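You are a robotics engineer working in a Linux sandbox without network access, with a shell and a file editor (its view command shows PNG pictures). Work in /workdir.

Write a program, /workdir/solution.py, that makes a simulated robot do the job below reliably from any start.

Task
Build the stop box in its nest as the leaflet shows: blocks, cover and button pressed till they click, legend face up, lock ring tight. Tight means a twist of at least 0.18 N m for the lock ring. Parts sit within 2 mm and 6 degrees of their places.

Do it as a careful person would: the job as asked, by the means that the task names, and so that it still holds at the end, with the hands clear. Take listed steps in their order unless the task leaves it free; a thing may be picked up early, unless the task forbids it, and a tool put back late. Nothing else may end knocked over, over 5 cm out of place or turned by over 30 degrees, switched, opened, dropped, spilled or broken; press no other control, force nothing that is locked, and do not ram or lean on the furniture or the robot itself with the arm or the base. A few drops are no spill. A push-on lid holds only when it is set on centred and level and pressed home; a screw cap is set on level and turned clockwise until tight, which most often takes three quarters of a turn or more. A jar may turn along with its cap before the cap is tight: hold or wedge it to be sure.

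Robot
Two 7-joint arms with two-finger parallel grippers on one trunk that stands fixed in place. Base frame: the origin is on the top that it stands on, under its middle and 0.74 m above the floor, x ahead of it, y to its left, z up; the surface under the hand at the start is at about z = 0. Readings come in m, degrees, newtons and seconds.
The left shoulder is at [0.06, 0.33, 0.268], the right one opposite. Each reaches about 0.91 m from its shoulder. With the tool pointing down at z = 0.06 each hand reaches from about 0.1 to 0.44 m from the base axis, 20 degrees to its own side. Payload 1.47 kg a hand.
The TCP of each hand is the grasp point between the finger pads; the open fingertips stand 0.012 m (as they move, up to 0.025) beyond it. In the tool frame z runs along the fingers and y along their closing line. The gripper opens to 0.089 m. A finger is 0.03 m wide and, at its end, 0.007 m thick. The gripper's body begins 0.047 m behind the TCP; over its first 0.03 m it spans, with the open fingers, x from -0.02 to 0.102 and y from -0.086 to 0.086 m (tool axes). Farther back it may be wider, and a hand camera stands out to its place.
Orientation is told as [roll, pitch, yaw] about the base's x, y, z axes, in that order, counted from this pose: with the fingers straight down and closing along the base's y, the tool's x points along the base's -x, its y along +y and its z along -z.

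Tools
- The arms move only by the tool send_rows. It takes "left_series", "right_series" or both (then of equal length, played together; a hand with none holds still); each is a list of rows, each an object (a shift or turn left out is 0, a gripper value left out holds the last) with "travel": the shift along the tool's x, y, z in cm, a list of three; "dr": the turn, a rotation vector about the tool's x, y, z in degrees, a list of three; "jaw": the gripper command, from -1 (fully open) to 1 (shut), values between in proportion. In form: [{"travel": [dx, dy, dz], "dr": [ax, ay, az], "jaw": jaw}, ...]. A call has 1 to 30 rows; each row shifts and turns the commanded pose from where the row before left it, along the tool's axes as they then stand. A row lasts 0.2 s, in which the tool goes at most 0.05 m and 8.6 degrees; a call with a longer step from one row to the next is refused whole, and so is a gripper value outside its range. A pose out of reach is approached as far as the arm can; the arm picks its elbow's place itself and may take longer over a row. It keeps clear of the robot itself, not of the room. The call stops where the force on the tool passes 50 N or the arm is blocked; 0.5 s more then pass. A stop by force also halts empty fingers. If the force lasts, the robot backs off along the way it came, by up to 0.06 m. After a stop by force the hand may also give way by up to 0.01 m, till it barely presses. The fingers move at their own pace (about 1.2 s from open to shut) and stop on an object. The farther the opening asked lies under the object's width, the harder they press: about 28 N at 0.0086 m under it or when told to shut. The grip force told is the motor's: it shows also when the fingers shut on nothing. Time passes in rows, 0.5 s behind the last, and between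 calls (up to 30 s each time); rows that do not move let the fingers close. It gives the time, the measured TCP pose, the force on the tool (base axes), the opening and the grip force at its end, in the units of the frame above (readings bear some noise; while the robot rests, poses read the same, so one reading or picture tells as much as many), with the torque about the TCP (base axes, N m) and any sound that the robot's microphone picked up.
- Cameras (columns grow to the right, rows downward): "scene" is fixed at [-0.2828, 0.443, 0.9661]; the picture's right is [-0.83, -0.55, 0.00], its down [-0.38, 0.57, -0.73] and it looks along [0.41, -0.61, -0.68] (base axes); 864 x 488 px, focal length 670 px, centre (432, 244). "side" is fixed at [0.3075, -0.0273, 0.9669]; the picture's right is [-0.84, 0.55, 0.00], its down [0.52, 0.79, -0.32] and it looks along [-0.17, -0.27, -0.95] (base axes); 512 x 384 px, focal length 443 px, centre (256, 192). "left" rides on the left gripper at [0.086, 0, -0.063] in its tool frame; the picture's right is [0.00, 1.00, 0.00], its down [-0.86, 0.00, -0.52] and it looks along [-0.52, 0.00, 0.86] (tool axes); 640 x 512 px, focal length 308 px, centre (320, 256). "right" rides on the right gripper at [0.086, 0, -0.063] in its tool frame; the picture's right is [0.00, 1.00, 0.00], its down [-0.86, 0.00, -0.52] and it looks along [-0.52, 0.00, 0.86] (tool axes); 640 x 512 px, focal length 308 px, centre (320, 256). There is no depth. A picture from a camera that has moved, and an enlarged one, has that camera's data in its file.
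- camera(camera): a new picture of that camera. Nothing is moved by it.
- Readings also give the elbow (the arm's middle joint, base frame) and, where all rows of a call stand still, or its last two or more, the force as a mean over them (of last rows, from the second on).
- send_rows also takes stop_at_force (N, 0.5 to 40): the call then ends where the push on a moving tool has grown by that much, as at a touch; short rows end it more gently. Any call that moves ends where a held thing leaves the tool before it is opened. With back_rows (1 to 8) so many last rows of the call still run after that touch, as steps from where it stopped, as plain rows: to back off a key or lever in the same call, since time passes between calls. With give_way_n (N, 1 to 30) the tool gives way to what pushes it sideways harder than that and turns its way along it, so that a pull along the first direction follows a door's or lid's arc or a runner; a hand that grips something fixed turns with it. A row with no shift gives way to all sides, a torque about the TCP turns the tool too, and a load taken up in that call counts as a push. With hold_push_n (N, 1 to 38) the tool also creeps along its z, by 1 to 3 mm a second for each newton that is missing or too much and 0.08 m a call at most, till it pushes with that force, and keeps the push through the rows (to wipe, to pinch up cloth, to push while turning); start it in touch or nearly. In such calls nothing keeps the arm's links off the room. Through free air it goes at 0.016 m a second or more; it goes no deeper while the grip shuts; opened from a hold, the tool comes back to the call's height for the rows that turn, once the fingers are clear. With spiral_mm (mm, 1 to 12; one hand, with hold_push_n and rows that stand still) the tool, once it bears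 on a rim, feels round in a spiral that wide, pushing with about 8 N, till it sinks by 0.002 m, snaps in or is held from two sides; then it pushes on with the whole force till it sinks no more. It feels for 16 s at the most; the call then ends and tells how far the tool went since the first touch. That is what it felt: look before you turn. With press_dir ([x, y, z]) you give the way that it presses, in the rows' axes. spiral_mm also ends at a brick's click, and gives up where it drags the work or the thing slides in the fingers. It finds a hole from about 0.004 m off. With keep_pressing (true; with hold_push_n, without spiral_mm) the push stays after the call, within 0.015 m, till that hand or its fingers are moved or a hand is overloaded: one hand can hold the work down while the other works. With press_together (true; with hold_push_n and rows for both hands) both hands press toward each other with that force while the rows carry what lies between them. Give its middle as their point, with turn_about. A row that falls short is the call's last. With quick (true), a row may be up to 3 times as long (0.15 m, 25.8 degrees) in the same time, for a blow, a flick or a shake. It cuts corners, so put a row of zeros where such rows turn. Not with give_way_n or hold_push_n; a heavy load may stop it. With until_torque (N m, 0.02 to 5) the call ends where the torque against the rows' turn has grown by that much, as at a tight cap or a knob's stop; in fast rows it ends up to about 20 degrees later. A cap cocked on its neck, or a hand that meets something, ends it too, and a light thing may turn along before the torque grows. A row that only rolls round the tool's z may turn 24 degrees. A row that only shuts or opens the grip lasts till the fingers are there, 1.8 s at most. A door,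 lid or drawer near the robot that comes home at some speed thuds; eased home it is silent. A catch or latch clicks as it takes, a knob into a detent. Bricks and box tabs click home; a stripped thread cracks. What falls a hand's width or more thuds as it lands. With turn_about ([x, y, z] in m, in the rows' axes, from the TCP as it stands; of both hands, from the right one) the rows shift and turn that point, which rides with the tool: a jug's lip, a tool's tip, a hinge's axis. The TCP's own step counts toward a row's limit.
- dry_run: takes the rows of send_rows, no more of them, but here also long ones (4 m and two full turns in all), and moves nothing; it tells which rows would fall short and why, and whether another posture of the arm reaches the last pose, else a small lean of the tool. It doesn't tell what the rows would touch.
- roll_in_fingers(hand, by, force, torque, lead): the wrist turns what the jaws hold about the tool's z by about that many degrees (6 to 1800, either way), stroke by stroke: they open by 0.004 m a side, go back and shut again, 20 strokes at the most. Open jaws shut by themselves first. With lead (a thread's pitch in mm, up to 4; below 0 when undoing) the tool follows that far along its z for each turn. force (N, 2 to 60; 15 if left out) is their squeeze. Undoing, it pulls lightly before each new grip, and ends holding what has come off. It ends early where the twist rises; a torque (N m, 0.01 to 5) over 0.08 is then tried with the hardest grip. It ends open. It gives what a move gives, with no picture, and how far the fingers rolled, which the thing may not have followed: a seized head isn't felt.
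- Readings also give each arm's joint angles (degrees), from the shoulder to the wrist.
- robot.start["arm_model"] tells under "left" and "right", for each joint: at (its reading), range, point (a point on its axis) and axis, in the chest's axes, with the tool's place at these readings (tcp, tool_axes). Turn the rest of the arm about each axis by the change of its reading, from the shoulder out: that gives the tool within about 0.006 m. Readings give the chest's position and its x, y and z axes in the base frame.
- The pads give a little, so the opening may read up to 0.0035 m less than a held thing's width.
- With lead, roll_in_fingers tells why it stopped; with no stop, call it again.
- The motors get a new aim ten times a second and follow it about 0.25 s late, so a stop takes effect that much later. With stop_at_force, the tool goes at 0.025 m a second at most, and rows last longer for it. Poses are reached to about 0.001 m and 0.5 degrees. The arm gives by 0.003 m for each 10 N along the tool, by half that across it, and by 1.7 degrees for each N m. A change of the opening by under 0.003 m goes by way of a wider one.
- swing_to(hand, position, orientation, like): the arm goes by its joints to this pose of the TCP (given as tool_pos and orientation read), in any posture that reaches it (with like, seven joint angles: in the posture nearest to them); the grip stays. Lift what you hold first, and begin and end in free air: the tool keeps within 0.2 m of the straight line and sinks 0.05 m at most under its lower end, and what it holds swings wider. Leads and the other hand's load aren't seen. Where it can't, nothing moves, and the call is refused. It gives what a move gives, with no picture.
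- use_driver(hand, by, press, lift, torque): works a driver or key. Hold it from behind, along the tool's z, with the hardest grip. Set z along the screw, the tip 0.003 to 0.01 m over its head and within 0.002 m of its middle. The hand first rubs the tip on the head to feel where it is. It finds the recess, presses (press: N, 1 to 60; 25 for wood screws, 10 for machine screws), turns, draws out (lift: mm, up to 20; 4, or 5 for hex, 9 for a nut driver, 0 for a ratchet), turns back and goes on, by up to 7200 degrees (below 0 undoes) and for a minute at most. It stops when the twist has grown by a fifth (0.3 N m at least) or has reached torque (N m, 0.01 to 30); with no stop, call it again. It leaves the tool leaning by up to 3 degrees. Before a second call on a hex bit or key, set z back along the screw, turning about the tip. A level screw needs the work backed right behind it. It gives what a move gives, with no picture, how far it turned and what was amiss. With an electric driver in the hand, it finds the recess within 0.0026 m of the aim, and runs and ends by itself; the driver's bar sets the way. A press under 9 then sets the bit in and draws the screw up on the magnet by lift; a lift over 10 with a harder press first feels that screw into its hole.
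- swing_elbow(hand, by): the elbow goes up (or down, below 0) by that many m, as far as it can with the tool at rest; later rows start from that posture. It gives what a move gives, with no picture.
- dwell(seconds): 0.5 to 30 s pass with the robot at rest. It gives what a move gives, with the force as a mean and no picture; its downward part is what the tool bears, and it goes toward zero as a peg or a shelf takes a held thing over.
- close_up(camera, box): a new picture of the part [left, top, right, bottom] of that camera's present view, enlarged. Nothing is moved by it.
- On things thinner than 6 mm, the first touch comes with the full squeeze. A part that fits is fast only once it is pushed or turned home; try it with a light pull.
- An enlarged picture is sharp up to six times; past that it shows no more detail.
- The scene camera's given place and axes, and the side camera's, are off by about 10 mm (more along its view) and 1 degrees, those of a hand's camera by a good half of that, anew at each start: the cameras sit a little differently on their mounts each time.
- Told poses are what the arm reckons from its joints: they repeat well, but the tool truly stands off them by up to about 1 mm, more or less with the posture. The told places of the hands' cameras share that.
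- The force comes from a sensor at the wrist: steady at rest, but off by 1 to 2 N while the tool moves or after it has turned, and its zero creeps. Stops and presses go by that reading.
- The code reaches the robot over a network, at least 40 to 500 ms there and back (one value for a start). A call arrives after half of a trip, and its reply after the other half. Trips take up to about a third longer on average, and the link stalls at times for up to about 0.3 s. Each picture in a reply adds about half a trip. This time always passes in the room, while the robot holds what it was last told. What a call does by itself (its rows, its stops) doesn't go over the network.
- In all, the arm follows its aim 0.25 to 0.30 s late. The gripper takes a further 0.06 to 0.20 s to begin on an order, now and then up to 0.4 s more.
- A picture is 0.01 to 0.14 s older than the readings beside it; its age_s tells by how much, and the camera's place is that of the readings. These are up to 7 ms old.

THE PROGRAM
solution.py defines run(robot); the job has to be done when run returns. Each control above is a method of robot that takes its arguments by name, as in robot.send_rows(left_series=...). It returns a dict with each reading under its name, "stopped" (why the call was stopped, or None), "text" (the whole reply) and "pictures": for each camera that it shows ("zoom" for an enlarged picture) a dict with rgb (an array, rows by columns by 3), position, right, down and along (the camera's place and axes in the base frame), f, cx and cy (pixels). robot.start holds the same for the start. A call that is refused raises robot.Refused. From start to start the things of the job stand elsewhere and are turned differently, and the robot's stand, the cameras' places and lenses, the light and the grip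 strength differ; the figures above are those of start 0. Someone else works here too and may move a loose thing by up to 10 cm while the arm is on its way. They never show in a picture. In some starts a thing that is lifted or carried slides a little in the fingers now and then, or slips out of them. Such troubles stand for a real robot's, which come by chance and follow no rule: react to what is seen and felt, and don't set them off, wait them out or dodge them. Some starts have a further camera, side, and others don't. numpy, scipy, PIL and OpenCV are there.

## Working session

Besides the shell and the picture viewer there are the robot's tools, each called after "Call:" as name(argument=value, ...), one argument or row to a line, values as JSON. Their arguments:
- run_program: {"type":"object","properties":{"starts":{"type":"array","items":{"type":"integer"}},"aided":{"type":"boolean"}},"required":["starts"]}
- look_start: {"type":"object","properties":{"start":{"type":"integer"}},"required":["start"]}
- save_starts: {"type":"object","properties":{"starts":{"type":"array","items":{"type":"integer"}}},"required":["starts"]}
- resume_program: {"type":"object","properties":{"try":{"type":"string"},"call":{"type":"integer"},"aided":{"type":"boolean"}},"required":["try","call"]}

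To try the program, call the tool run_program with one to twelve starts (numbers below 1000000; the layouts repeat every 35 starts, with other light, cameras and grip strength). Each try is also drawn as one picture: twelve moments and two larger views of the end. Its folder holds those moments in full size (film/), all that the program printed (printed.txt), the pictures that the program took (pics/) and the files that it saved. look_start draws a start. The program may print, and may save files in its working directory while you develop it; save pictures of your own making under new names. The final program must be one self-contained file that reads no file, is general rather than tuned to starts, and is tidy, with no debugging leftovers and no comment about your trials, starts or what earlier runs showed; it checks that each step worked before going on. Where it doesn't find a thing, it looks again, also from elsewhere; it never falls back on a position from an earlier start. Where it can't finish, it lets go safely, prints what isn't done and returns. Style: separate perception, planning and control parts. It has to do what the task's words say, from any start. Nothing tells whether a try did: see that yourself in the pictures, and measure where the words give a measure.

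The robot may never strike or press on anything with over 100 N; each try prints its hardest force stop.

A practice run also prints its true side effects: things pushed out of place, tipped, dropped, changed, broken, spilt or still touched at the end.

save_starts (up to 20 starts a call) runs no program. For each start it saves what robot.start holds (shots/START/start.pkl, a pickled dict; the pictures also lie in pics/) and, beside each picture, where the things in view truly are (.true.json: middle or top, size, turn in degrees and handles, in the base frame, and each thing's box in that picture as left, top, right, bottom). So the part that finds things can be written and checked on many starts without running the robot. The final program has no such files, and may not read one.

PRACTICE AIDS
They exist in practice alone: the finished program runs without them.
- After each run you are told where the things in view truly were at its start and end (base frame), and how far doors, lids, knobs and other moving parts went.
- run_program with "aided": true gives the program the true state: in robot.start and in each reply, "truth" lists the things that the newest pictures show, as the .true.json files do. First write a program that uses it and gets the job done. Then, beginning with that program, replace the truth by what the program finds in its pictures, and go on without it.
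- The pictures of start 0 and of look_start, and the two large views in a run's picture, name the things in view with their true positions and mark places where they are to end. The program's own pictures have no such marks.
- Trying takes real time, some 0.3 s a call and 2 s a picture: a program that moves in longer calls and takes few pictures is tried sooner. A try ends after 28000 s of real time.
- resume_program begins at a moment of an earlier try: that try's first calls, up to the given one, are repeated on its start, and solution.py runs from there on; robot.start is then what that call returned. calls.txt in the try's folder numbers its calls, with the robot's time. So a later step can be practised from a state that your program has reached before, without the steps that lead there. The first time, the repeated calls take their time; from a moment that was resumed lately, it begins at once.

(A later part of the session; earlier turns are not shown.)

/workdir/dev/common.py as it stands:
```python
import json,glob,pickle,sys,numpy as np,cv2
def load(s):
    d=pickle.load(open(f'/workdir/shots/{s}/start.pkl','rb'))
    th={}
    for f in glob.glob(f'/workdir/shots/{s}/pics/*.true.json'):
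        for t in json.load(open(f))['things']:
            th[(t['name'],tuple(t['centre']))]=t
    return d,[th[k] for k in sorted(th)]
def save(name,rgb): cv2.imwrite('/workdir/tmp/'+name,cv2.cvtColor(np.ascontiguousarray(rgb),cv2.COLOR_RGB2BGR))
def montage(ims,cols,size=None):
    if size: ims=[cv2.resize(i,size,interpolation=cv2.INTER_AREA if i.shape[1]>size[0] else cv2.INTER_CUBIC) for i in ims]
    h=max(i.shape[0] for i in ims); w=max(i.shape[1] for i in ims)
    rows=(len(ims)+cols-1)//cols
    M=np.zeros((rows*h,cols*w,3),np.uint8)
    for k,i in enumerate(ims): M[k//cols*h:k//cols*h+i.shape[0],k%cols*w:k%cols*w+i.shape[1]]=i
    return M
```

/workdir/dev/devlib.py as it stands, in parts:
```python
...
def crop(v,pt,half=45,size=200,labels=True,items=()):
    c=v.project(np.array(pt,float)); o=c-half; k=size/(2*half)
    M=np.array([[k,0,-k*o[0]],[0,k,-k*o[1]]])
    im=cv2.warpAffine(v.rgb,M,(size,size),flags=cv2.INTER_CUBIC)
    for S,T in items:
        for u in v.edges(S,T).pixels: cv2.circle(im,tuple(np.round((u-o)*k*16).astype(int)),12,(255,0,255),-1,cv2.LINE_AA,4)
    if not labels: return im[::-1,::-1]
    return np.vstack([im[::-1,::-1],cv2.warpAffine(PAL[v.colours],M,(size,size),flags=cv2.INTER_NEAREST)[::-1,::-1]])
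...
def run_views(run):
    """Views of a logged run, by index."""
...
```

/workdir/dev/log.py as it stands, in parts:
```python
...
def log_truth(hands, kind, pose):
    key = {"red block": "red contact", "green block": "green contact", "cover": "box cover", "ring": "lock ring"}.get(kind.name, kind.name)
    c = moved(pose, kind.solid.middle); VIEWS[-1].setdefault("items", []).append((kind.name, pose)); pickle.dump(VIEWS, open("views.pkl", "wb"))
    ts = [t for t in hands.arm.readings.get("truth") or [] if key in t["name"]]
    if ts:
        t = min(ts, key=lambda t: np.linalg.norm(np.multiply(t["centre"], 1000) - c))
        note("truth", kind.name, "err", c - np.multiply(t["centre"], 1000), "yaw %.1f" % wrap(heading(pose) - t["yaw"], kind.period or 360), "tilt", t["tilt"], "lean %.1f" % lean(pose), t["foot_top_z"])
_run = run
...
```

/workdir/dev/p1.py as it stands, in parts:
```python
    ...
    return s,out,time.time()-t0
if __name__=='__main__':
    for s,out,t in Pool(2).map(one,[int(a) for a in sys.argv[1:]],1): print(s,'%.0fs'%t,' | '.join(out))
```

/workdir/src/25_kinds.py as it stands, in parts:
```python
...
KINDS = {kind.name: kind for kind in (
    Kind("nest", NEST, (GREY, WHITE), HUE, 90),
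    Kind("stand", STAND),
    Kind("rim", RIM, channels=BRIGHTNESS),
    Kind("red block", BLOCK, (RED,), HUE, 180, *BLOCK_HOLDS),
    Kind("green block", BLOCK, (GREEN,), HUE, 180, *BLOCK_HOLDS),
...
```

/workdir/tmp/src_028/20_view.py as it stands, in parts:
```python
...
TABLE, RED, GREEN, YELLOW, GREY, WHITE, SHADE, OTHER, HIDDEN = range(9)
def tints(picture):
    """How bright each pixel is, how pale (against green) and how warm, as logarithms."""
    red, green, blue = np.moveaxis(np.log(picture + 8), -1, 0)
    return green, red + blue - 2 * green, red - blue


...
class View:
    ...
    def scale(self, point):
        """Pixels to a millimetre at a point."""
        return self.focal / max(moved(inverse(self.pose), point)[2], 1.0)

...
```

Call:
run_program(
  starts=[0,2,4,7,9,21,24,29],
  aided=true,
)

```text
start 0: the program ran to its end; ended at 383 s after 296 calls; force stops 0; side effects: none; picture: runs/029_start0/film.png
truly, at the start (base frame, m): cable gland middle [0.176, -0.045, 0.01], turned -157.0 degrees; legend plate middle [0.308, -0.06, 0.018], turned -90.0 degrees; stop box cover middle [0.198, -0.572, 0.031], turned 65.0 degrees; lock ring middle [0.346, -0.152, 0.005], turned 32.0 degrees; mushroom button middle [0.166, -0.233, 0.014], turned 140.0 degrees; red contact block middle [0.219, -0.1, 0.022], turned 74.0 degrees; green contact block middle [0.384, -0.247, 0.022], turned 71.0 degrees; red contact block middle [0.422, -0.38, 0.022], turned -62.0 degrees; leaflet middle [0.571, -0.2, 0.133], turned -89.0 degrees; stop box base middle [0.283, -0.365, 0.021], turned -90.0 degrees; worn brake disc middle [0.233, 0.09, 0.008], turned -80.0 degrees; leaflet middle [0.572, 0.295, 0.133], turned -90.0 degrees
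truly, at the end (base frame, m): cable gland middle [0.273, -0.353, 0.029], turned 90.0 degrees; legend plate middle [0.192, -0.018, 0.002], turned -74.0 degrees; stop box cover middle [0.224, -0.527, 0.031], turned -44.0 degrees; lock ring middle [0.315, 0.054, 0.005], turned 46.0 degrees; mushroom button middle [0.43, 0.056, 0.014], turned 164.0 degrees; red contact block middle [0.068, -0.055, 0.006], turned -117.0 degrees; green contact block middle [0.314, -0.208, 0.017], turned -19.0 degrees; red contact block middle [0.418, -0.495, 0.006], turned 103.0 degrees; worn brake disc middle [0.233, 0.09, 0.008], turned -80.0 degrees; joint cover middle [0.273, 0.225, 0.083], turned -90.0 degrees; stop box base middle [0.283, -0.365, 0.021], turned -90.0 degrees

start 2: the program ran to its end; ended at 412 s after 265 calls; force stops 0; side effects: none; picture: runs/029_start2/film.png
truly, at the start (base frame, m): cable gland middle [0.334, -0.232, 0.01], turned 176.0 degrees; legend plate middle [0.358, -0.06, 0.018], turned -90.0 degrees; stop box cover middle [0.197, -0.491, 0.031], turned 127.0 degrees; lock ring middle [0.301, -0.574, 0.005], turned -81.0 degrees; mushroom button middle [0.489, -0.424, 0.014], turned -3.0 degrees; red contact block middle [0.473, -0.076, 0.022], turned 5.0 degrees; green contact block middle [0.322, -0.166, 0.022], turned 168.0 degrees; red contact block middle [0.461, -0.244, 0.022], turned -67.0 degrees; stop box base middle [0.333, -0.365, 0.021], turned -90.0 degrees; worn brake disc middle [0.283, 0.09, 0.008], turned -80.0 degrees; joint cover middle [0.323, 0.225, 0.083], turned -90.0 degrees; safety goggles middle [0.518, -0.88, 0.257], turned -80.0 degrees; leaflet middle [0.629, -0.338, 0.133], turned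 -88.0 degrees
truly, at the end (base frame, m): cable gland middle [0.4, -0.248, 0.01], turned 169.0 degrees; legend plate middle [0.234, -0.067, 0.029], turned -86.0 degrees; stop box cover middle [0.389, -0.506, 0.031], turned 161.0 degrees; lock ring middle [0.256, -0.529, 0.005], turned 162.0 degrees; mushroom button middle [0.471, -0.425, 0.016], turned -19.0 degrees; red contact block middle [0.481, -0.046, 0.022], turned 40.0 degrees; green contact block middle [0.339, -0.36, 0.025], turned 57.0 degrees; red contact block middle [0.303, -0.146, 0.006], turned 174.0 degrees; worn brake disc middle [0.283, 0.09, 0.008], turned -80.0 degrees; joint cover middle [0.323, 0.225, 0.083], turned -90.0 degrees; leaflet middle [0.629, -0.338, 0.133], turned -88.0 degrees; leaflet middle [0.622, 0.295, 0.133], turned -90.0 degrees; stop box base middle [0.333, -0.365, 0.021], turned -90.0 degrees

start 4: the program ran to its end; ended at 418 s after 306 calls; force stops 0; side effects: none; picture: runs/029_start4/film.png
truly, at the start (base frame, m): cable gland middle [0.466, -0.318, 0.01], turned -82.0 degrees; legend plate middle [0.358, -0.06, 0.018], turned -90.0 degrees; stop box cover middle [0.37, -0.502, 0.031], turned 132.0 degrees; lock ring middle [0.33, -0.254, 0.005], turned 11.0 degrees; mushroom button middle [0.267, -0.263, 0.014], turned -57.0 degrees; red contact block middle [0.212, -0.321, 0.022], turned -15.0 degrees; green contact block middle [0.418, -0.182, 0.022], turned -152.0 degrees; red contact block middle [0.224, -0.199, 0.022], turned 113.0 degrees; leaflet middle [0.619, -0.276, 0.133], turned -94.0 degrees; worn brake disc middle [0.283, 0.09, 0.008], turned -80.0 degrees; stop box base middle [0.333, -0.365, 0.021], turned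 -90.0 degrees; leaflet middle [0.622, 0.295, 0.133], turned -90.0 degrees
truly, at the end (base frame, m): cable gland middle [0.346, -0.371, 0.029], turned -43.0 degrees; legend plate middle [0.42, 0.046, 0.002], turned -75.0 degrees; stop box cover middle [0.277, -0.615, 0.025], turned 139.0 degrees; lock ring middle [0.224, -0.048, 0.005], turned 70.0 degrees; mushroom button middle [0.196, 0.052, 0.016], turned 22.0 degrees; red contact block middle [0.365, -0.512, 0.022], turned -35.0 degrees; green contact block middle [0.374, -0.26, 0.006], turned 71.0 degrees; red contact block middle [0.244, -0.148, 0.022], turned 41.0 degrees; stop box base middle [0.333, -0.365, 0.021], turned -90.0 degrees; leaflet middle [0.619, -0.276, 0.133], turned -94.0 degrees; joint cover middle [0.323, 0.225, 0.083], turned -90.0 degrees

start 7: the program ran to its end; ended at 410 s after 315 calls; force stops 0; side effects: none; picture: runs/029_start7/film.png
truly, at the start (base frame, m): cable gland middle [0.342, -0.201, 0.01], turned -56.0 degrees; legend plate middle [0.358, -0.06, 0.018], turned -90.0 degrees; stop box cover middle [0.382, -0.562, 0.031], turned 6.0 degrees; lock ring middle [0.414, -0.201, 0.005], turned 173.0 degrees; mushroom button middle [0.231, -0.373, 0.014], turned -145.0 degrees; red contact block middle [0.136, -0.143, 0.022], turned 18.0 degrees; green contact block middle [0.435, -0.306, 0.022], turned -14.0 degrees; red contact block middle [0.325, -0.274, 0.022], turned -52.0 degrees; stop box base middle [0.333, -0.365, 0.021], turned -90.0 degrees; joint cover middle [0.323, 0.225, 0.083], turned -90.0 degrees; leaflet middle [0.628, -0.337, 0.133], turned -89.0 degrees; worn brake disc middle [0.283, 0.09, 0.008], turned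 -80.0 degrees; safety goggles middle [0.518, -0.88, 0.257], turned -80.0 degrees; leaflet middle [0.622, 0.295, 0.133], turned -90.0 degrees
truly, at the end (base frame, m): cable gland middle [0.335, -0.384, 0.029], turned -123.0 degrees; legend plate middle [0.236, -0.073, 0.002], turned -74.0 degrees; stop box cover middle [0.383, -0.528, 0.031], turned -132.0 degrees; lock ring middle [0.477, -0.026, 0.005], turned 163.0 degrees; mushroom button middle [0.314, -0.532, 0.014], turned -17.0 degrees; red contact block middle [0.316, 0.037, 0.006], turned 67.0 degrees; green contact block middle [0.381, -0.245, 0.006], turned -57.0 degrees; red contact block middle [0.292, -0.225, 0.022], turned -159.0 degrees; joint cover middle [0.323, 0.225, 0.083], turned -90.0 degrees; worn brake disc middle [0.283, 0.09, 0.008], turned -80.0 degrees; leaflet middle [0.622, 0.295, 0.133], turned -90.0 degrees

start 9: the program ran to its end; ended at 460 s after 296 calls; force stops 0; side effects: none; picture: runs/029_start9/film.png
truly, at the start (base frame, m): cable gland middle [0.442, -0.08, 0.01], turned 76.0 degrees; legend plate middle [0.358, -0.06, 0.018], turned -90.0 degrees; stop box cover middle [0.45, -0.286, 0.031], turned -155.0 degrees; lock ring middle [0.224, -0.451, 0.005], turned -79.0 degrees; mushroom button middle [0.281, -0.191, 0.014], turned -26.0 degrees; red contact block middle [0.314, -0.292, 0.022], turned 145.0 degrees; green contact block middle [0.438, -0.174, 0.022], turned -172.0 degrees; red contact block middle [0.157, 0.002, 0.022], turned 58.0 degrees; stop box base middle [0.333, -0.365, 0.021], turned -90.0 degrees; leaflet middle [0.626, -0.357, 0.133], turned -87.0 degrees; joint cover middle [0.323, 0.225, 0.083],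 turned -90.0 degrees; worn brake disc middle [0.283, 0.09, 0.008], turned -80.0 degrees; leaflet middle [0.622, 0.295, 0.133], turned -90.0 degrees
truly, at the end (base frame, m): cable gland middle [0.253, -0.313, 0.01], turned -115.0 degrees; legend plate middle [0.37, -0.061, 0.017], turned -69.0 degrees; stop box cover middle [0.382, -0.267, 0.031], turned 34.0 degrees; lock ring middle [0.235, -0.523, 0.005], turned -89.0 degrees; mushroom button middle [0.426, -0.052, 0.014], turned -21.0 degrees; red contact block middle [0.212, -0.115, 0.022], turned 62.0 degrees; green contact block middle [0.318, -0.472, 0.006], turned -95.0 degrees; red contact block middle [0.3, -0.048, 0.017], turned 62.0 degrees; worn brake disc middle [0.283, 0.09, 0.008], turned -80.0 degrees; joint cover middle [0.323, 0.225, 0.083], turned -90.0 degrees; stop box base middle [0.333, -0.365, 0.021], turned -90.0 degrees

start 21: the program ran to its end; ended at 486 s after 283 calls; force stops 0; side effects: none; picture: runs/029_start21/film.png
truly, at the start (base frame, m): cable gland middle [0.366, -0.209, 0.01], turned -144.0 degrees; legend plate middle [0.358, -0.06, 0.018], turned -90.0 degrees; stop box cover middle [0.281, -0.231, 0.031], turned 18.0 degrees; lock ring middle [0.414, -0.472, 0.005], turned 12.0 degrees; mushroom button middle [0.23, -0.54, 0.014], turned 77.0 degrees; red contact block middle [0.21, -0.404, 0.022], turned 30.0 degrees; green contact block middle [0.128, -0.063, 0.022], turned 173.0 degrees; red contact block middle [0.296, -0.086, 0.022], turned -33.0 degrees; leaflet middle [0.611, -0.235, 0.133], turned -92.0 degrees; stop box base middle [0.333, -0.365, 0.021], turned -90.0 degrees; joint cover middle [0.323, 0.225, 0.083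], turned -90.0 degrees; leaflet middle [0.622, 0.295, 0.133], turned -90.0 degrees; worn brake disc middle [0.283, 0.09, 0.008], turned -80.0 degrees; safety goggles middle [0.518, -0.88, 0.257], turned -80.0 degrees
truly, at the end (base frame, m): cable gland middle [0.344, -0.382, 0.029], turned 178.0 degrees; legend plate middle [0.37, -0.174, 0.002], turned -117.0 degrees; stop box cover middle [0.234, -0.133, 0.025], turned 4.0 degrees; lock ring middle [0.347, -0.47, 0.005], turned 17.0 degrees; mushroom button middle [0.216, -0.606, 0.02], turned -5.0 degrees; red contact block middle [0.335, -0.529, 0.022], turned 66.0 degrees; green contact block middle [0.331, -0.359, 0.03], turned -87.0 degrees; red contact block middle [0.307, -0.06, 0.017], turned 59.0 degrees; worn brake disc middle [0.283, 0.09, 0.008], turned -80.0 degrees; joint cover middle [0.323, 0.225, 0.083], turned -90.0 degrees; leaflet middle [0.611, -0.235, 0.133], turned -92.0 degrees; stop box base middle [0.333, -0.365, 0.021], turned -90.0 degrees

start 24: the program ran to its end; ended at 400 s after 281 calls; force stops 0; side effects: none; picture: runs/029_start24/film.png
truly, at the start (base frame, m): cable gland middle [0.307, -0.228, 0.01], turned 163.0 degrees; legend plate middle [0.358, -0.06, 0.018], turned -90.0 degrees; stop box cover middle [0.407, -0.513, 0.031], turned -76.0 degrees; lock ring middle [0.394, -0.218, 0.005], turned 175.0 degrees; mushroom button middle [0.212, -0.249, 0.014], turned 91.0 degrees; red contact block middle [0.227, -0.079, 0.022], turned 54.0 degrees; green contact block middle [0.169, -0.112, 0.022], turned 36.0 degrees; red contact block middle [0.38, -0.134, 0.022], turned 45.0 degrees; worn brake disc middle [0.283, 0.09,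 0.008], turned -80.0 degrees; joint cover middle [0.323, 0.225, 0.083], turned -90.0 degrees; stop box base middle [0.333, -0.365, 0.021], turned -90.0 degrees; leaflet middle [0.595, -0.274, 0.133], turned -93.0 degrees
truly, at the end (base frame, m): cable gland middle [0.303, -0.216, 0.012], turned 169.0 degrees; legend plate middle [0.424, 0.049, 0.002], turned -73.0 degrees; stop box cover middle [0.402, -0.511, 0.031], turned -18.0 degrees; lock ring middle [0.352, -0.157, 0.017], turned 141.0 degrees; mushroom button middle [0.262, -0.255, 0.014], turned -106.0 degrees; red contact block middle [0.058, 0.002, 0.017], turned 13.0 degrees; green contact block middle [0.328, -0.353, 0.031], turned -69.0 degrees; red contact block middle [0.369, -0.265, 0.022], turned 46.0 degrees; joint cover middle [0.323, 0.225, 0.083], turned -90.0 degrees; worn brake disc middle [0.283, 0.09, 0.008], turned -80.0 degrees

start 29: the program ran to its end; ended at 387 s after 306 calls; force stops 0; side effects: none; picture: runs/029_start29/film.png
truly, at the start (base frame, m): cable gland middle [0.324, -0.158, 0.01], turned 41.0 degrees; legend plate middle [0.358, -0.06, 0.018], turned -90.0 degrees; stop box cover middle [0.24, -0.252, 0.031], turned 94.0 degrees; lock ring middle [0.303, -0.556, 0.005], turned -167.0 degrees; mushroom button middle [0.208, -0.511, 0.014], turned -136.0 degrees; red contact block middle [0.403, -0.275, 0.022], turned -97.0 degrees; green contact block middle [0.139, -0.103, 0.022], turned 110.0 degrees; red contact block middle [0.398, -0.21, 0.022], turned 171.0 degrees; leaflet middle [0.577, -0.39, 0.133], turned -99.0 degrees; stop box base middle [0.333, -0.365, 0.021], turned -90.0 degrees; leaflet middle [0.622, 0.295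, 0.133], turned -90.0 degrees
truly, at the end (base frame, m): cable gland middle [0.342, -0.367, 0.029], turned 82.0 degrees; legend plate middle [0.241, -0.065, 0.002], turned -75.0 degrees; stop box cover middle [0.195, -0.276, 0.031], turned 80.0 degrees; lock ring middle [0.274, -0.513, 0.005], turned -178.0 degrees; mushroom button middle [0.375, -0.487, 0.014], turned -33.0 degrees; red contact block middle [0.33, -0.168, 0.006], turned -59.0 degrees; green contact block middle [0.396, -0.246, 0.006], turned 142.0 degrees; red contact block middle [0.478, -0.082, 0.022], turned 131.0 degrees; leaflet middle [0.577, -0.39, 0.133], turned -99.0 degrees; stop box base middle [0.333, -0.365, 0.021], turned -90.0 degrees; leaflet middle [0.622, 0.295, 0.133], turned -90.0 degrees
```

```bash
cd /workdir/dev && cat > drops.py <<'E'
from devlib import *
def all_drops(pattern='029'):
    out=[]
    for d in sorted(glob.glob(f'/workdir/runs/{pattern}_start*')):
        if os.path.exists(d+'/drops.pkl'):
            for k,r in enumerate(pickle.load(open(d+'/drops.pkl','rb'))): r['run']=os.path.basename(d); r['k']=k; out.append(r)
    return out
if __name__=='__main__':
    D=all_drops(); print(len(D))
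    for name in sys.argv[1:]:
        ims=[]
        for r in D:
            if name not in r['name']: continue
            V,get=run_views(r['run']); t=r['truth']; c=np.multiply(t['centre'],1000)
            print(r['run'],r['k'],r['name'],'moved',np.round(np.linalg.norm((c-r['lost'][:3,3])[:2])),c,'tilt',t['tilt'],t['foot_top_z'],len(r['wide']),len(r['close']))
            row=[]
            for i in r['close']:
                v=get(i); row.append(crop(v,c,(KINDS[r['name']].solid.radius+6)*v.scale(c),150,labels=False).copy())
            cv2.putText(row[0],'%s/%d t%d'%(r['run'][9:],r['k'],t['tilt']),(2,12),0,.45,(255,255,255),1)
            ims.append(montage(row,3))
        save('o.png',montage(ims,4))
E
python3 drops.py block; grep -h "skip\|NOT SEEN\|SLIPPED\|NO ROUTE\|refused" ../runs/029*/log.txt | cut -c1-200
```

```text
59
029_start0 1 green block moved 148.0 [ 314. -208.   17.] tilt 90 [0.0, 0.034] 2 3
029_start0 3 red block moved 15.0 [ 418. -495.    6.] tilt 90 [0.0, 0.012] 2 3
029_start0 7 red block moved 158.0 [ 68. -55.   6.] tilt 90 [0.0, 0.012] 2 3
029_start2 0 green block moved 17.0 [ 339. -360.   25.] tilt 90 [0.019, 0.031] 2 3
029_start2 2 red block moved 125.0 [ 303. -146.    6.] tilt 90 [0.0, 0.012] 2 3
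029_start2 5 red block moved 2.0 [481. -46.  22.] tilt 0 [0.0, 0.044] 2 3
029_start21 1 green block moved 19.0 [ 331. -359.   30.] tilt 101 [0.011, 0.05] 2 3
029_start21 3 red block moved 1.0 [ 335. -529.   22.] tilt 0 [0.0, 0.044] 2 3
029_start21 6 red block moved 115.0 [307. -60.  17.] tilt 90 [0.0, 0.034] 2 3
029_start24 0 green block moved 20.0 [ 328. -353.   31.] tilt 66 [0.014, 0.048] 2 3
029_start24 2 red block moved 120.0 [ 369. -265.   22.] tilt 162 [-0.004, 0.048] 2 3
029_start24 6 red block moved 185.0 [58.  2. 17.] tilt 90 [0.0, 0.034] 2 2
029_start29 1 green block moved 118.0 [ 396. -246.    6.] tilt 90 [0.0, 0.012] 2 3
029_start29 3 red block moved 35.0 [ 330. -168.    6.] tilt 90 [0.0, 0.012] 2 3
029_start29 7 red block moved 4.0 [478. -82.  22.] tilt 0 [0.0, 0.044] 2 3
029_start4 1 green block moved 93.0 [ 374. -260.    6.] tilt 90 [0.0, 0.012] 2 3
029_start4 3 red block moved 6.0 [ 244. -148.   22.] tilt 0 [0.0, 0.044] 2 3
029_start4 7 red block moved 3.0 [ 365. -512.   22.] tilt 0 [0.0, 0.044] 2 3
029_start7 1 green block moved 114.0 [ 381. -245.    6.] tilt 90 [0.0, 0.012] 2 3
029_start7 3 red block moved 4.0 [ 292. -225.   22.] tilt 0 [0.0, 0.044] 2 3
029_start7 7 red block moved 125.0 [316.  37.   6.] tilt 90 [0.0, 0.012] 2 3
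029_start9 1 green block moved 124.0 [ 318. -472.    6.] tilt 90 [0.0, 0.012] 2 3
029_start9 3 red block moved 5.0 [ 212. -115.   22.] tilt 0 [0.0, 0.044] 2 3
029_start9 6 red block moved 103.0 [300. -48.  17.] tilt 90 [0.0, 0.034] 2 3
skip the gland is no longer where it was
SLIPPED button
skip the button slipped out of the fingers
skip the fingers did not get hold of the ring
SLIPPED gland
skip the gland slipped out of the fingers
refused it found no way there; nothing moved
skip the fingers did not get hold of the legend
```

View /workdir/tmp/o.png

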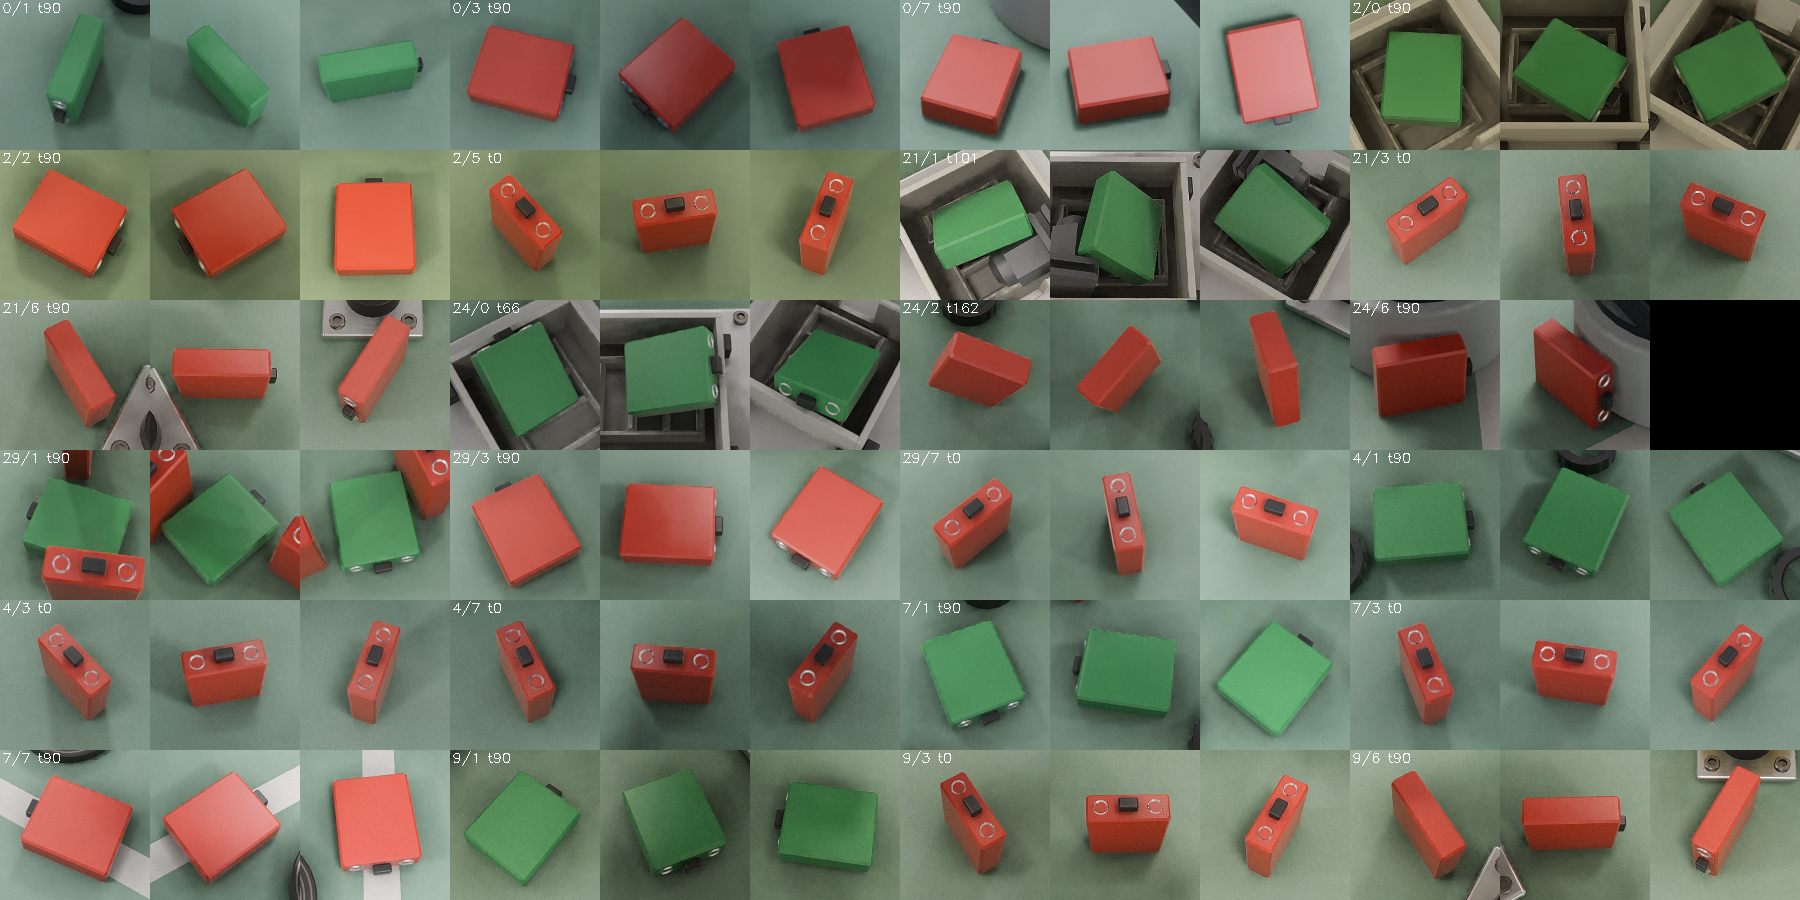

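```bash
cd /workdir/dev && python3 - <<'E'
from drops import *
D=all_drops(); ims=[]
for name in ('gland','cover','legend','ring','button'):
    for r in D:
        if name not in r['name']: continue
        V,get=run_views(r['run']); t=r['truth']; c=np.multiply(t['centre'],1000)
        print(r['run'][9:],r['k'],r['name'],'moved',np.round(np.linalg.norm((c-r['lost'][:3,3])[:2])),c,'tilt',t['tilt'],len(r['wide']),len(r['close']))
        row=[]
        for i in r['close']:
            v=get(i); row.append(crop(v,c,(KINDS[r['name']].solid.radius+6)*v.scale(c),150,labels=False).copy())
        cv2.putText(row[0],'%s/%d t%d'%(r['run'][9:],r['k'],t['tilt']),(2,12),0,.45,(255,255,255),1)
        ims.append(montage(row,3))
save('o.png',montage(ims,4))
E
```

```text
0 0 gland moved 26.0 [ 273. -355.   29.] tilt 60 2 3
21 0 gland moved 21.0 [ 347. -373.   29.] tilt 60 2 3
29 0 gland moved 28.0 [ 341. -367.   29.] tilt 59 2 3
4 0 gland moved 32.0 [ 346. -368.   29.] tilt 0 2 3
7 0 gland moved 34.0 [ 337. -384.   29.] tilt 0 2 3
9 0 gland moved 102.0 [ 253. -313.   10.] tilt 178 2 3
0 2 cover moved 1.0 [ 224. -527.   31.] tilt 0 2 3
2 1 cover moved 8.0 [ 389. -506.   31.] tilt 0 2 3
21 2 cover moved 107.0 [ 243. -127.   25.] tilt 137 2 3
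24 1 cover moved 1.0 [ 402. -511.   31.] tilt 0 2 3
29 2 cover moved 107.0 [ 195. -276.   31.] tilt 0 2 3
4 2 cover moved 138.0 [ 277. -615.   25.] tilt 137 2 3
7 2 cover moved 1.0 [ 383. -528.   31.] tilt 0 2 3
9 2 cover moved 47.0 [ 382. -267.   31.] tilt 0 2 3
0 6 legend moved 2.0 [192. -18.   2.] tilt 0 2 3
2 4 legend moved 7.0 [234. -67.  29.] tilt 90 2 3
21 5 legend moved 3.0 [ 370. -174.    2.] tilt 0 2 3
24 5 legend moved 9.0 [424.  49.   2.] tilt 0 2 3
29 6 legend moved 1.0 [241. -65.   2.] tilt 0 2 3
4 6 legend moved 4.0 [420.  46.   2.] tilt 0 2 3
7 6 legend moved 10.0 [236. -73.   2.] tilt 0 2 3
0 5 ring moved 22.0 [315.  54.   5.] tilt 0 2 3
2 3 ring moved 1.0 [ 256. -529.    5.] tilt 0 2 3
24 4 ring moved 25.0 [ 352. -157.   17.] tilt 90 2 3
29 5 ring moved 16.0 [ 274. -513.    5.] tilt 0 2 3
4 5 ring moved 0.0 [224. -48.   5.] tilt 0 2 3
7 5 ring moved 6.0 [477. -26.   5.] tilt 0 2 3
9 5 ring moved 12.0 [ 235. -523.    5.] tilt 180 2 3
0 4 button moved 63.0 [430.  56.  14.] tilt 180 2 3
21 4 button moved 78.0 [ 216. -606.   20.] tilt 90 2 3
24 3 button moved 64.0 [ 262. -255.   14.] tilt 180 2 3
29 4 button moved 176.0 [ 375. -487.   14.] tilt 180 2 3
4 4 button moved 102.0 [196.  52.  16.] tilt 53 2 3
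7 4 button moved 77.0 [ 314. -532.   14.] tilt 180 2 3
9 4 button moved 185.0 [426. -52.  14.] tilt 180 2 3
```

View /workdir/tmp/o.png

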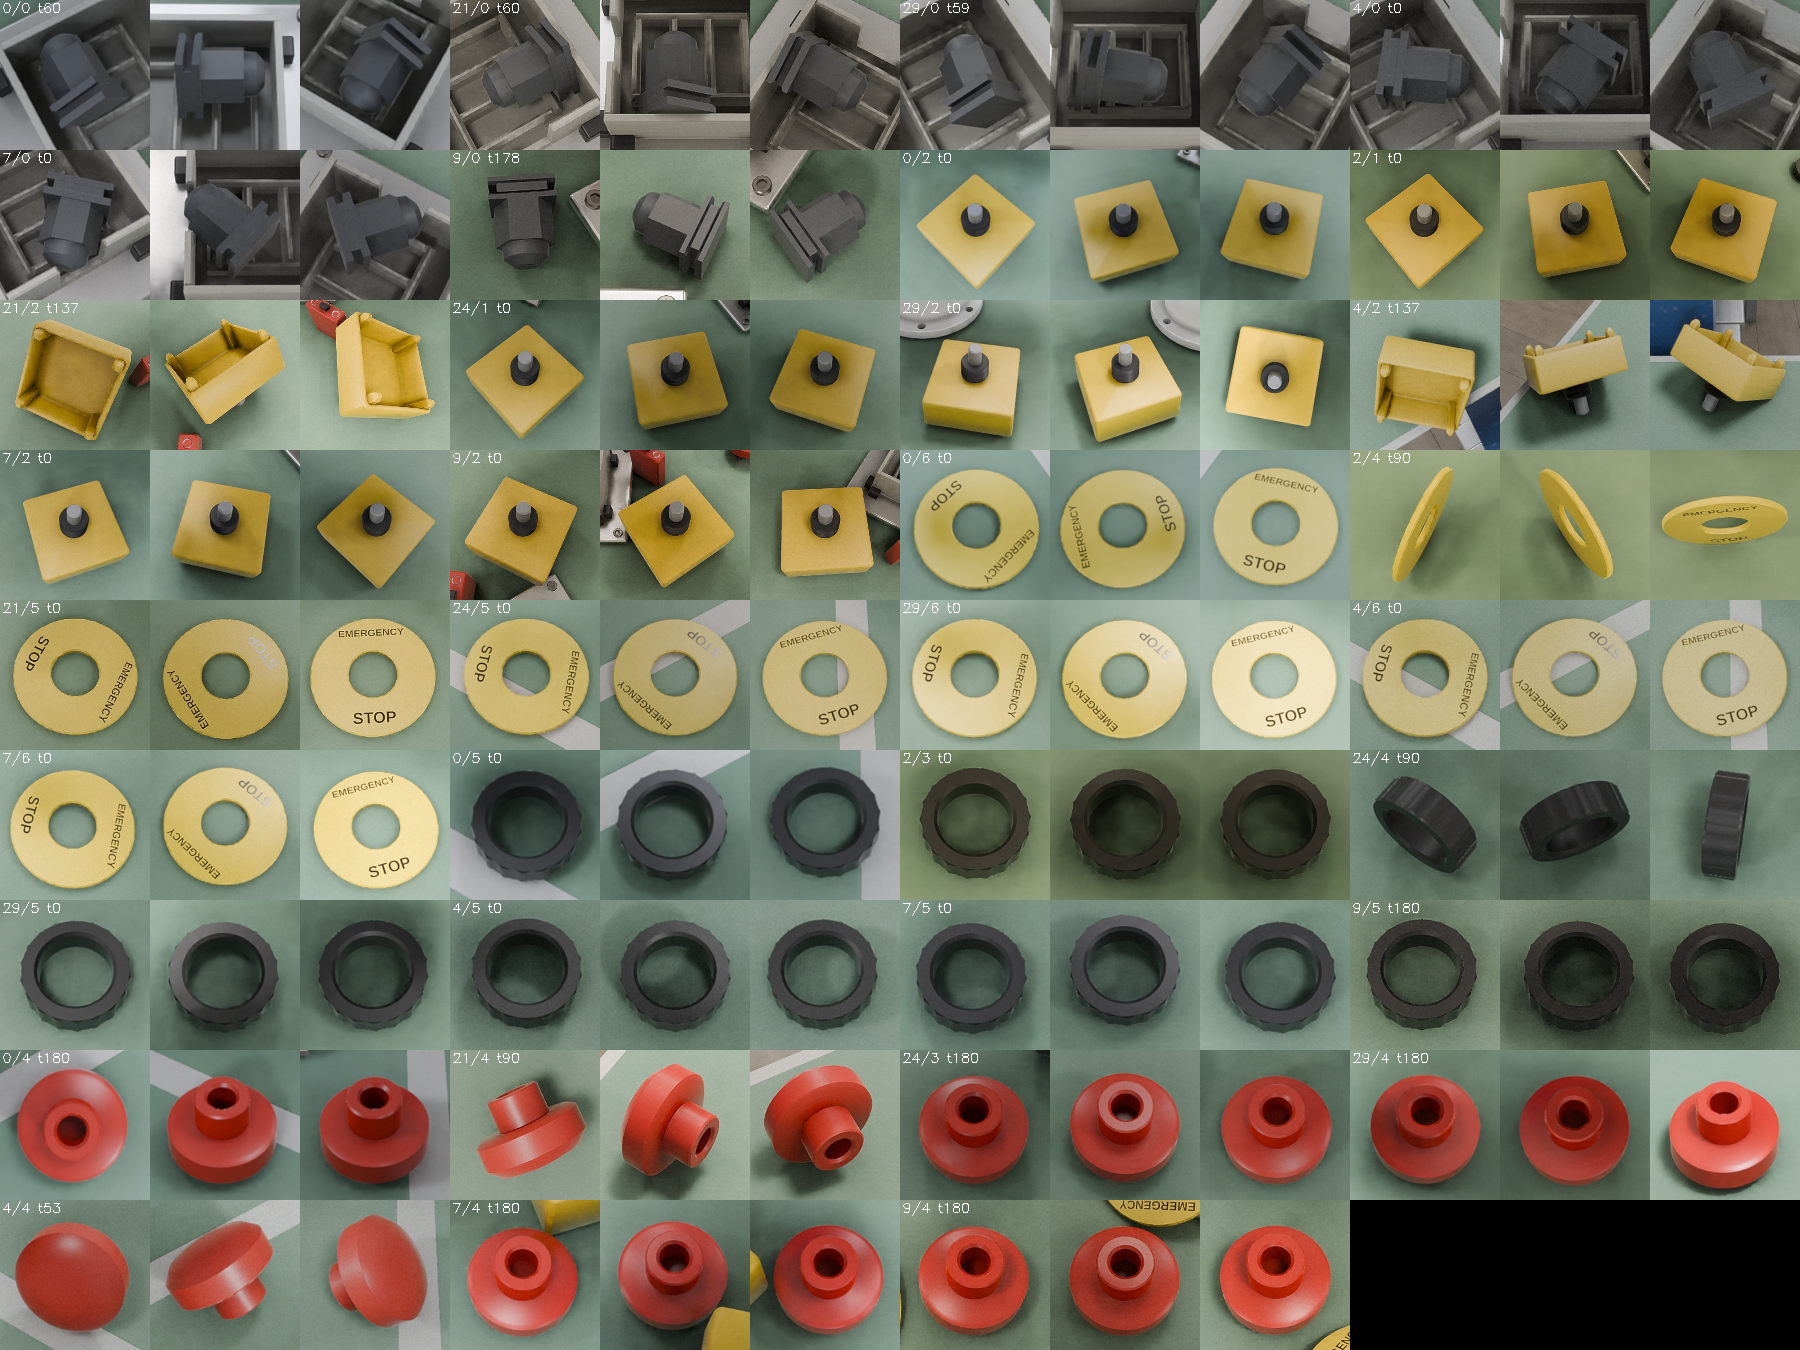

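```bash
cd /workdir/dev && python3 - <<'E'
from drops import *
D=all_drops(); ims=[]
for run,k in (('9',0),('4',0),('9',5),('4',5)):
    r=[r for r in D if r['run'][9:]==run and r['k']==k][0]
    V,get=run_views(r['run']); t=r['truth']; c=np.multiply(t['centre'],1000)
    for i in r['close']:
        v=get(i); im=crop(v,c,(KINDS[r['name']].solid.radius+1)*v.scale(c),290,labels=False).copy()
        ims.append((255*np.clip(im/255.*1.5,0,1)**0.7).astype(np.uint8))
for run,k in (('9',0),('4',0),('0',0),('21',0),('24',4),('0',5)):
    r=[r for r in D if r['run'][9:]==run and r['k']==k][0]
    V,get=run_views(r['run']); t=r['truth']; c=np.multiply(t['centre'],1000)
    v=get(r['close'][0]); ims.append(cv2.resize(v.rgb,(290,232))); ims.append(cv2.resize(PAL[v.colours],(290,232)))
save('o.png',montage(ims,6))
E
```

```text
(no output)
```

View /workdir/tmp/o.png

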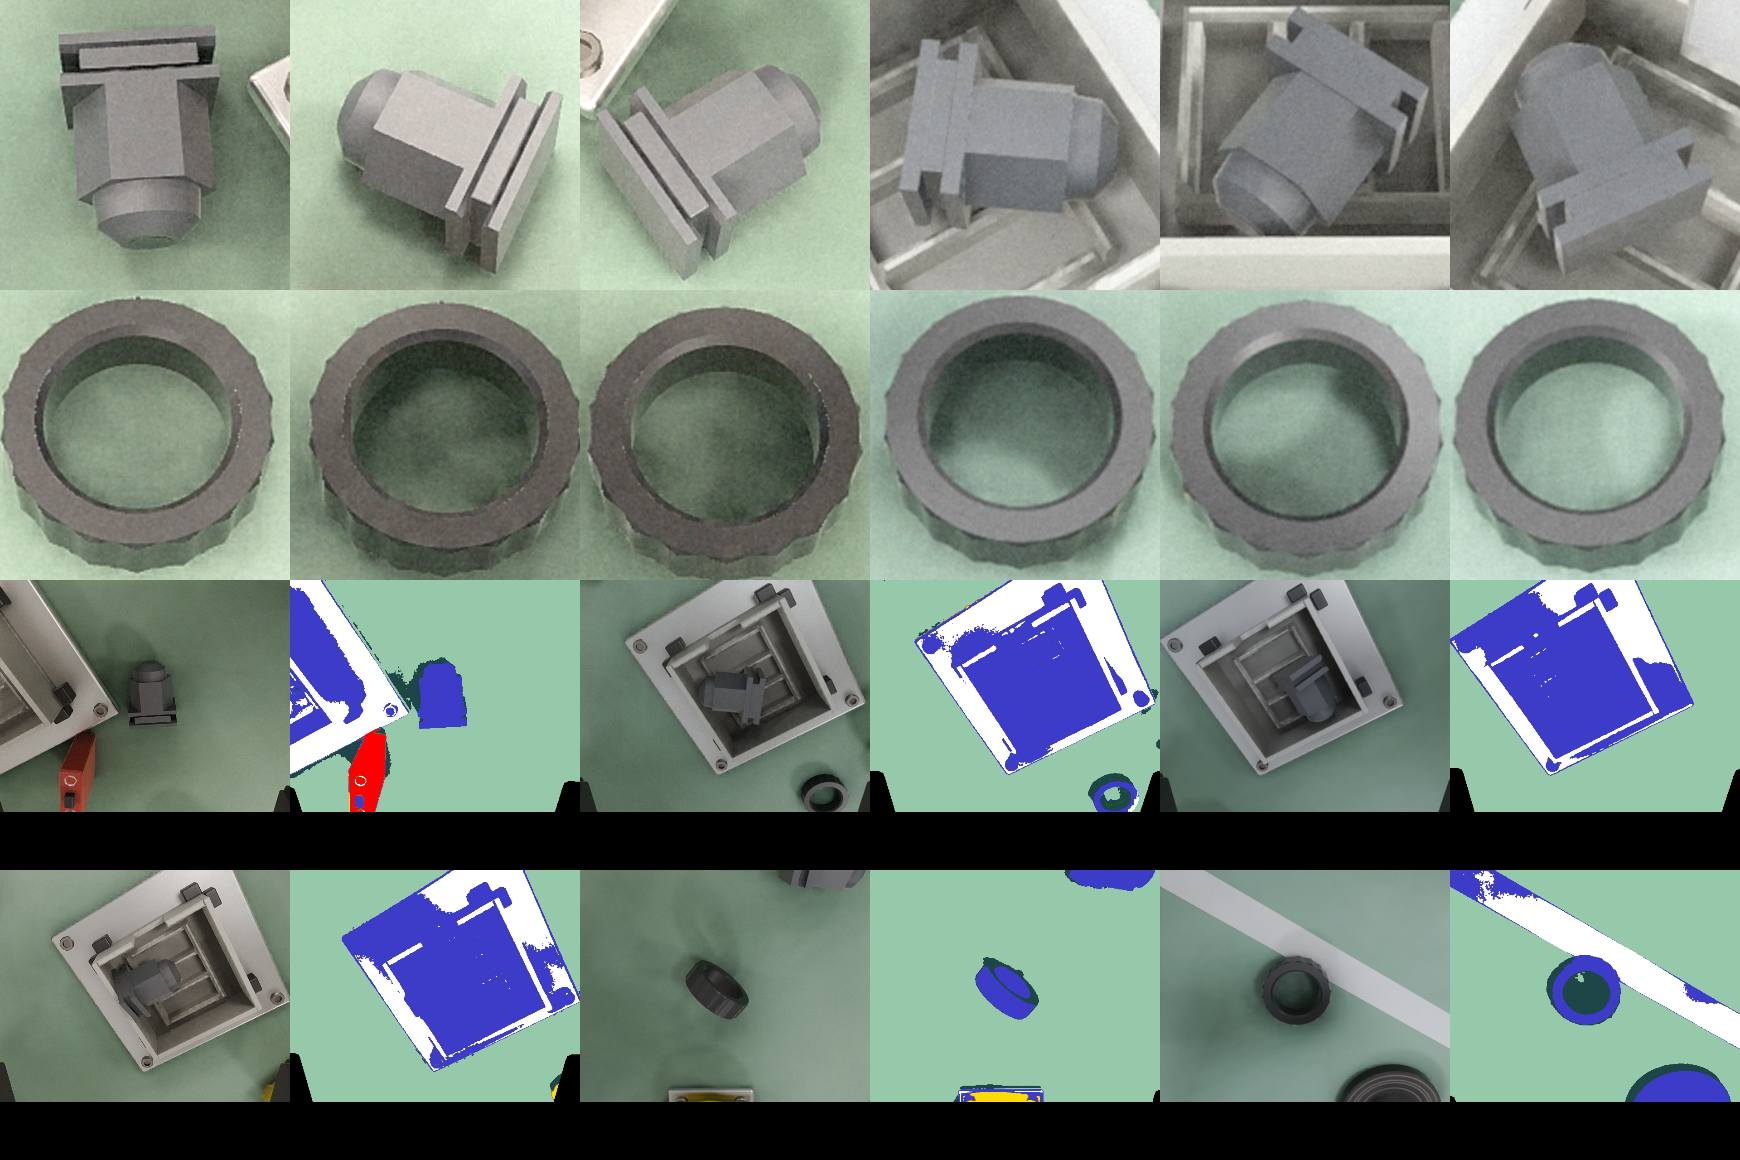

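```bash
cd /workdir/dev && python3 - <<'E'
from drops import *
D=all_drops(); ims=[]
for r in D:
    if r['name']!='gland': continue
    V,get=run_views(r['run']); t=r['truth']; c=np.multiply(t['centre'],1000)
    v=get(r['close'][1]); cam=v.camera
    b,p,w=tints(cv2.GaussianBlur(v.smooth,(0,0),1.5)); tb=np.median(b[v.colours==TABLE]); b=b-tb
    p=(p-cam.table_tint[0])/cam.contrast; w=(w-cam.table_tint[1])/cam.contrast
    f=lambda x,lo,hi: cv2.resize(cv2.applyColorMap(np.clip((x-lo)/(hi-lo)*255,0,255).astype(np.uint8),cv2.COLORMAP_TURBO)[...,::-1],(280,224))
    ims.append(np.vstack([cv2.resize(v.rgb,(280,224)),f(b,-1,1),f(w,-1.5,1.5),f(p,-0.5,2.5)])); print(cam.table_tint,cam.contrast)
save('o.png',montage(ims,6))
E
```

```text
(np.float64(-0.19499999999999995), np.float64(-0.09499999999999997)) 0.19000000000000006
(np.float64(-0.19499999999999995), np.float64(0.015000000000000013)) 0.19000000000000006
(np.float64(-0.18499999999999994), np.float64(-0.03499999999999992)) 0.19000000000000006
(np.float64(-0.21499999999999997), np.float64(-0.04499999999999993)) 0.20000000000000007
(np.float64(-0.20499999999999996), np.float64(-0.04499999999999993)) 0.20000000000000007
(np.float64(-0.235), np.float64(0.03500000000000003)) 0.2300000000000001
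```

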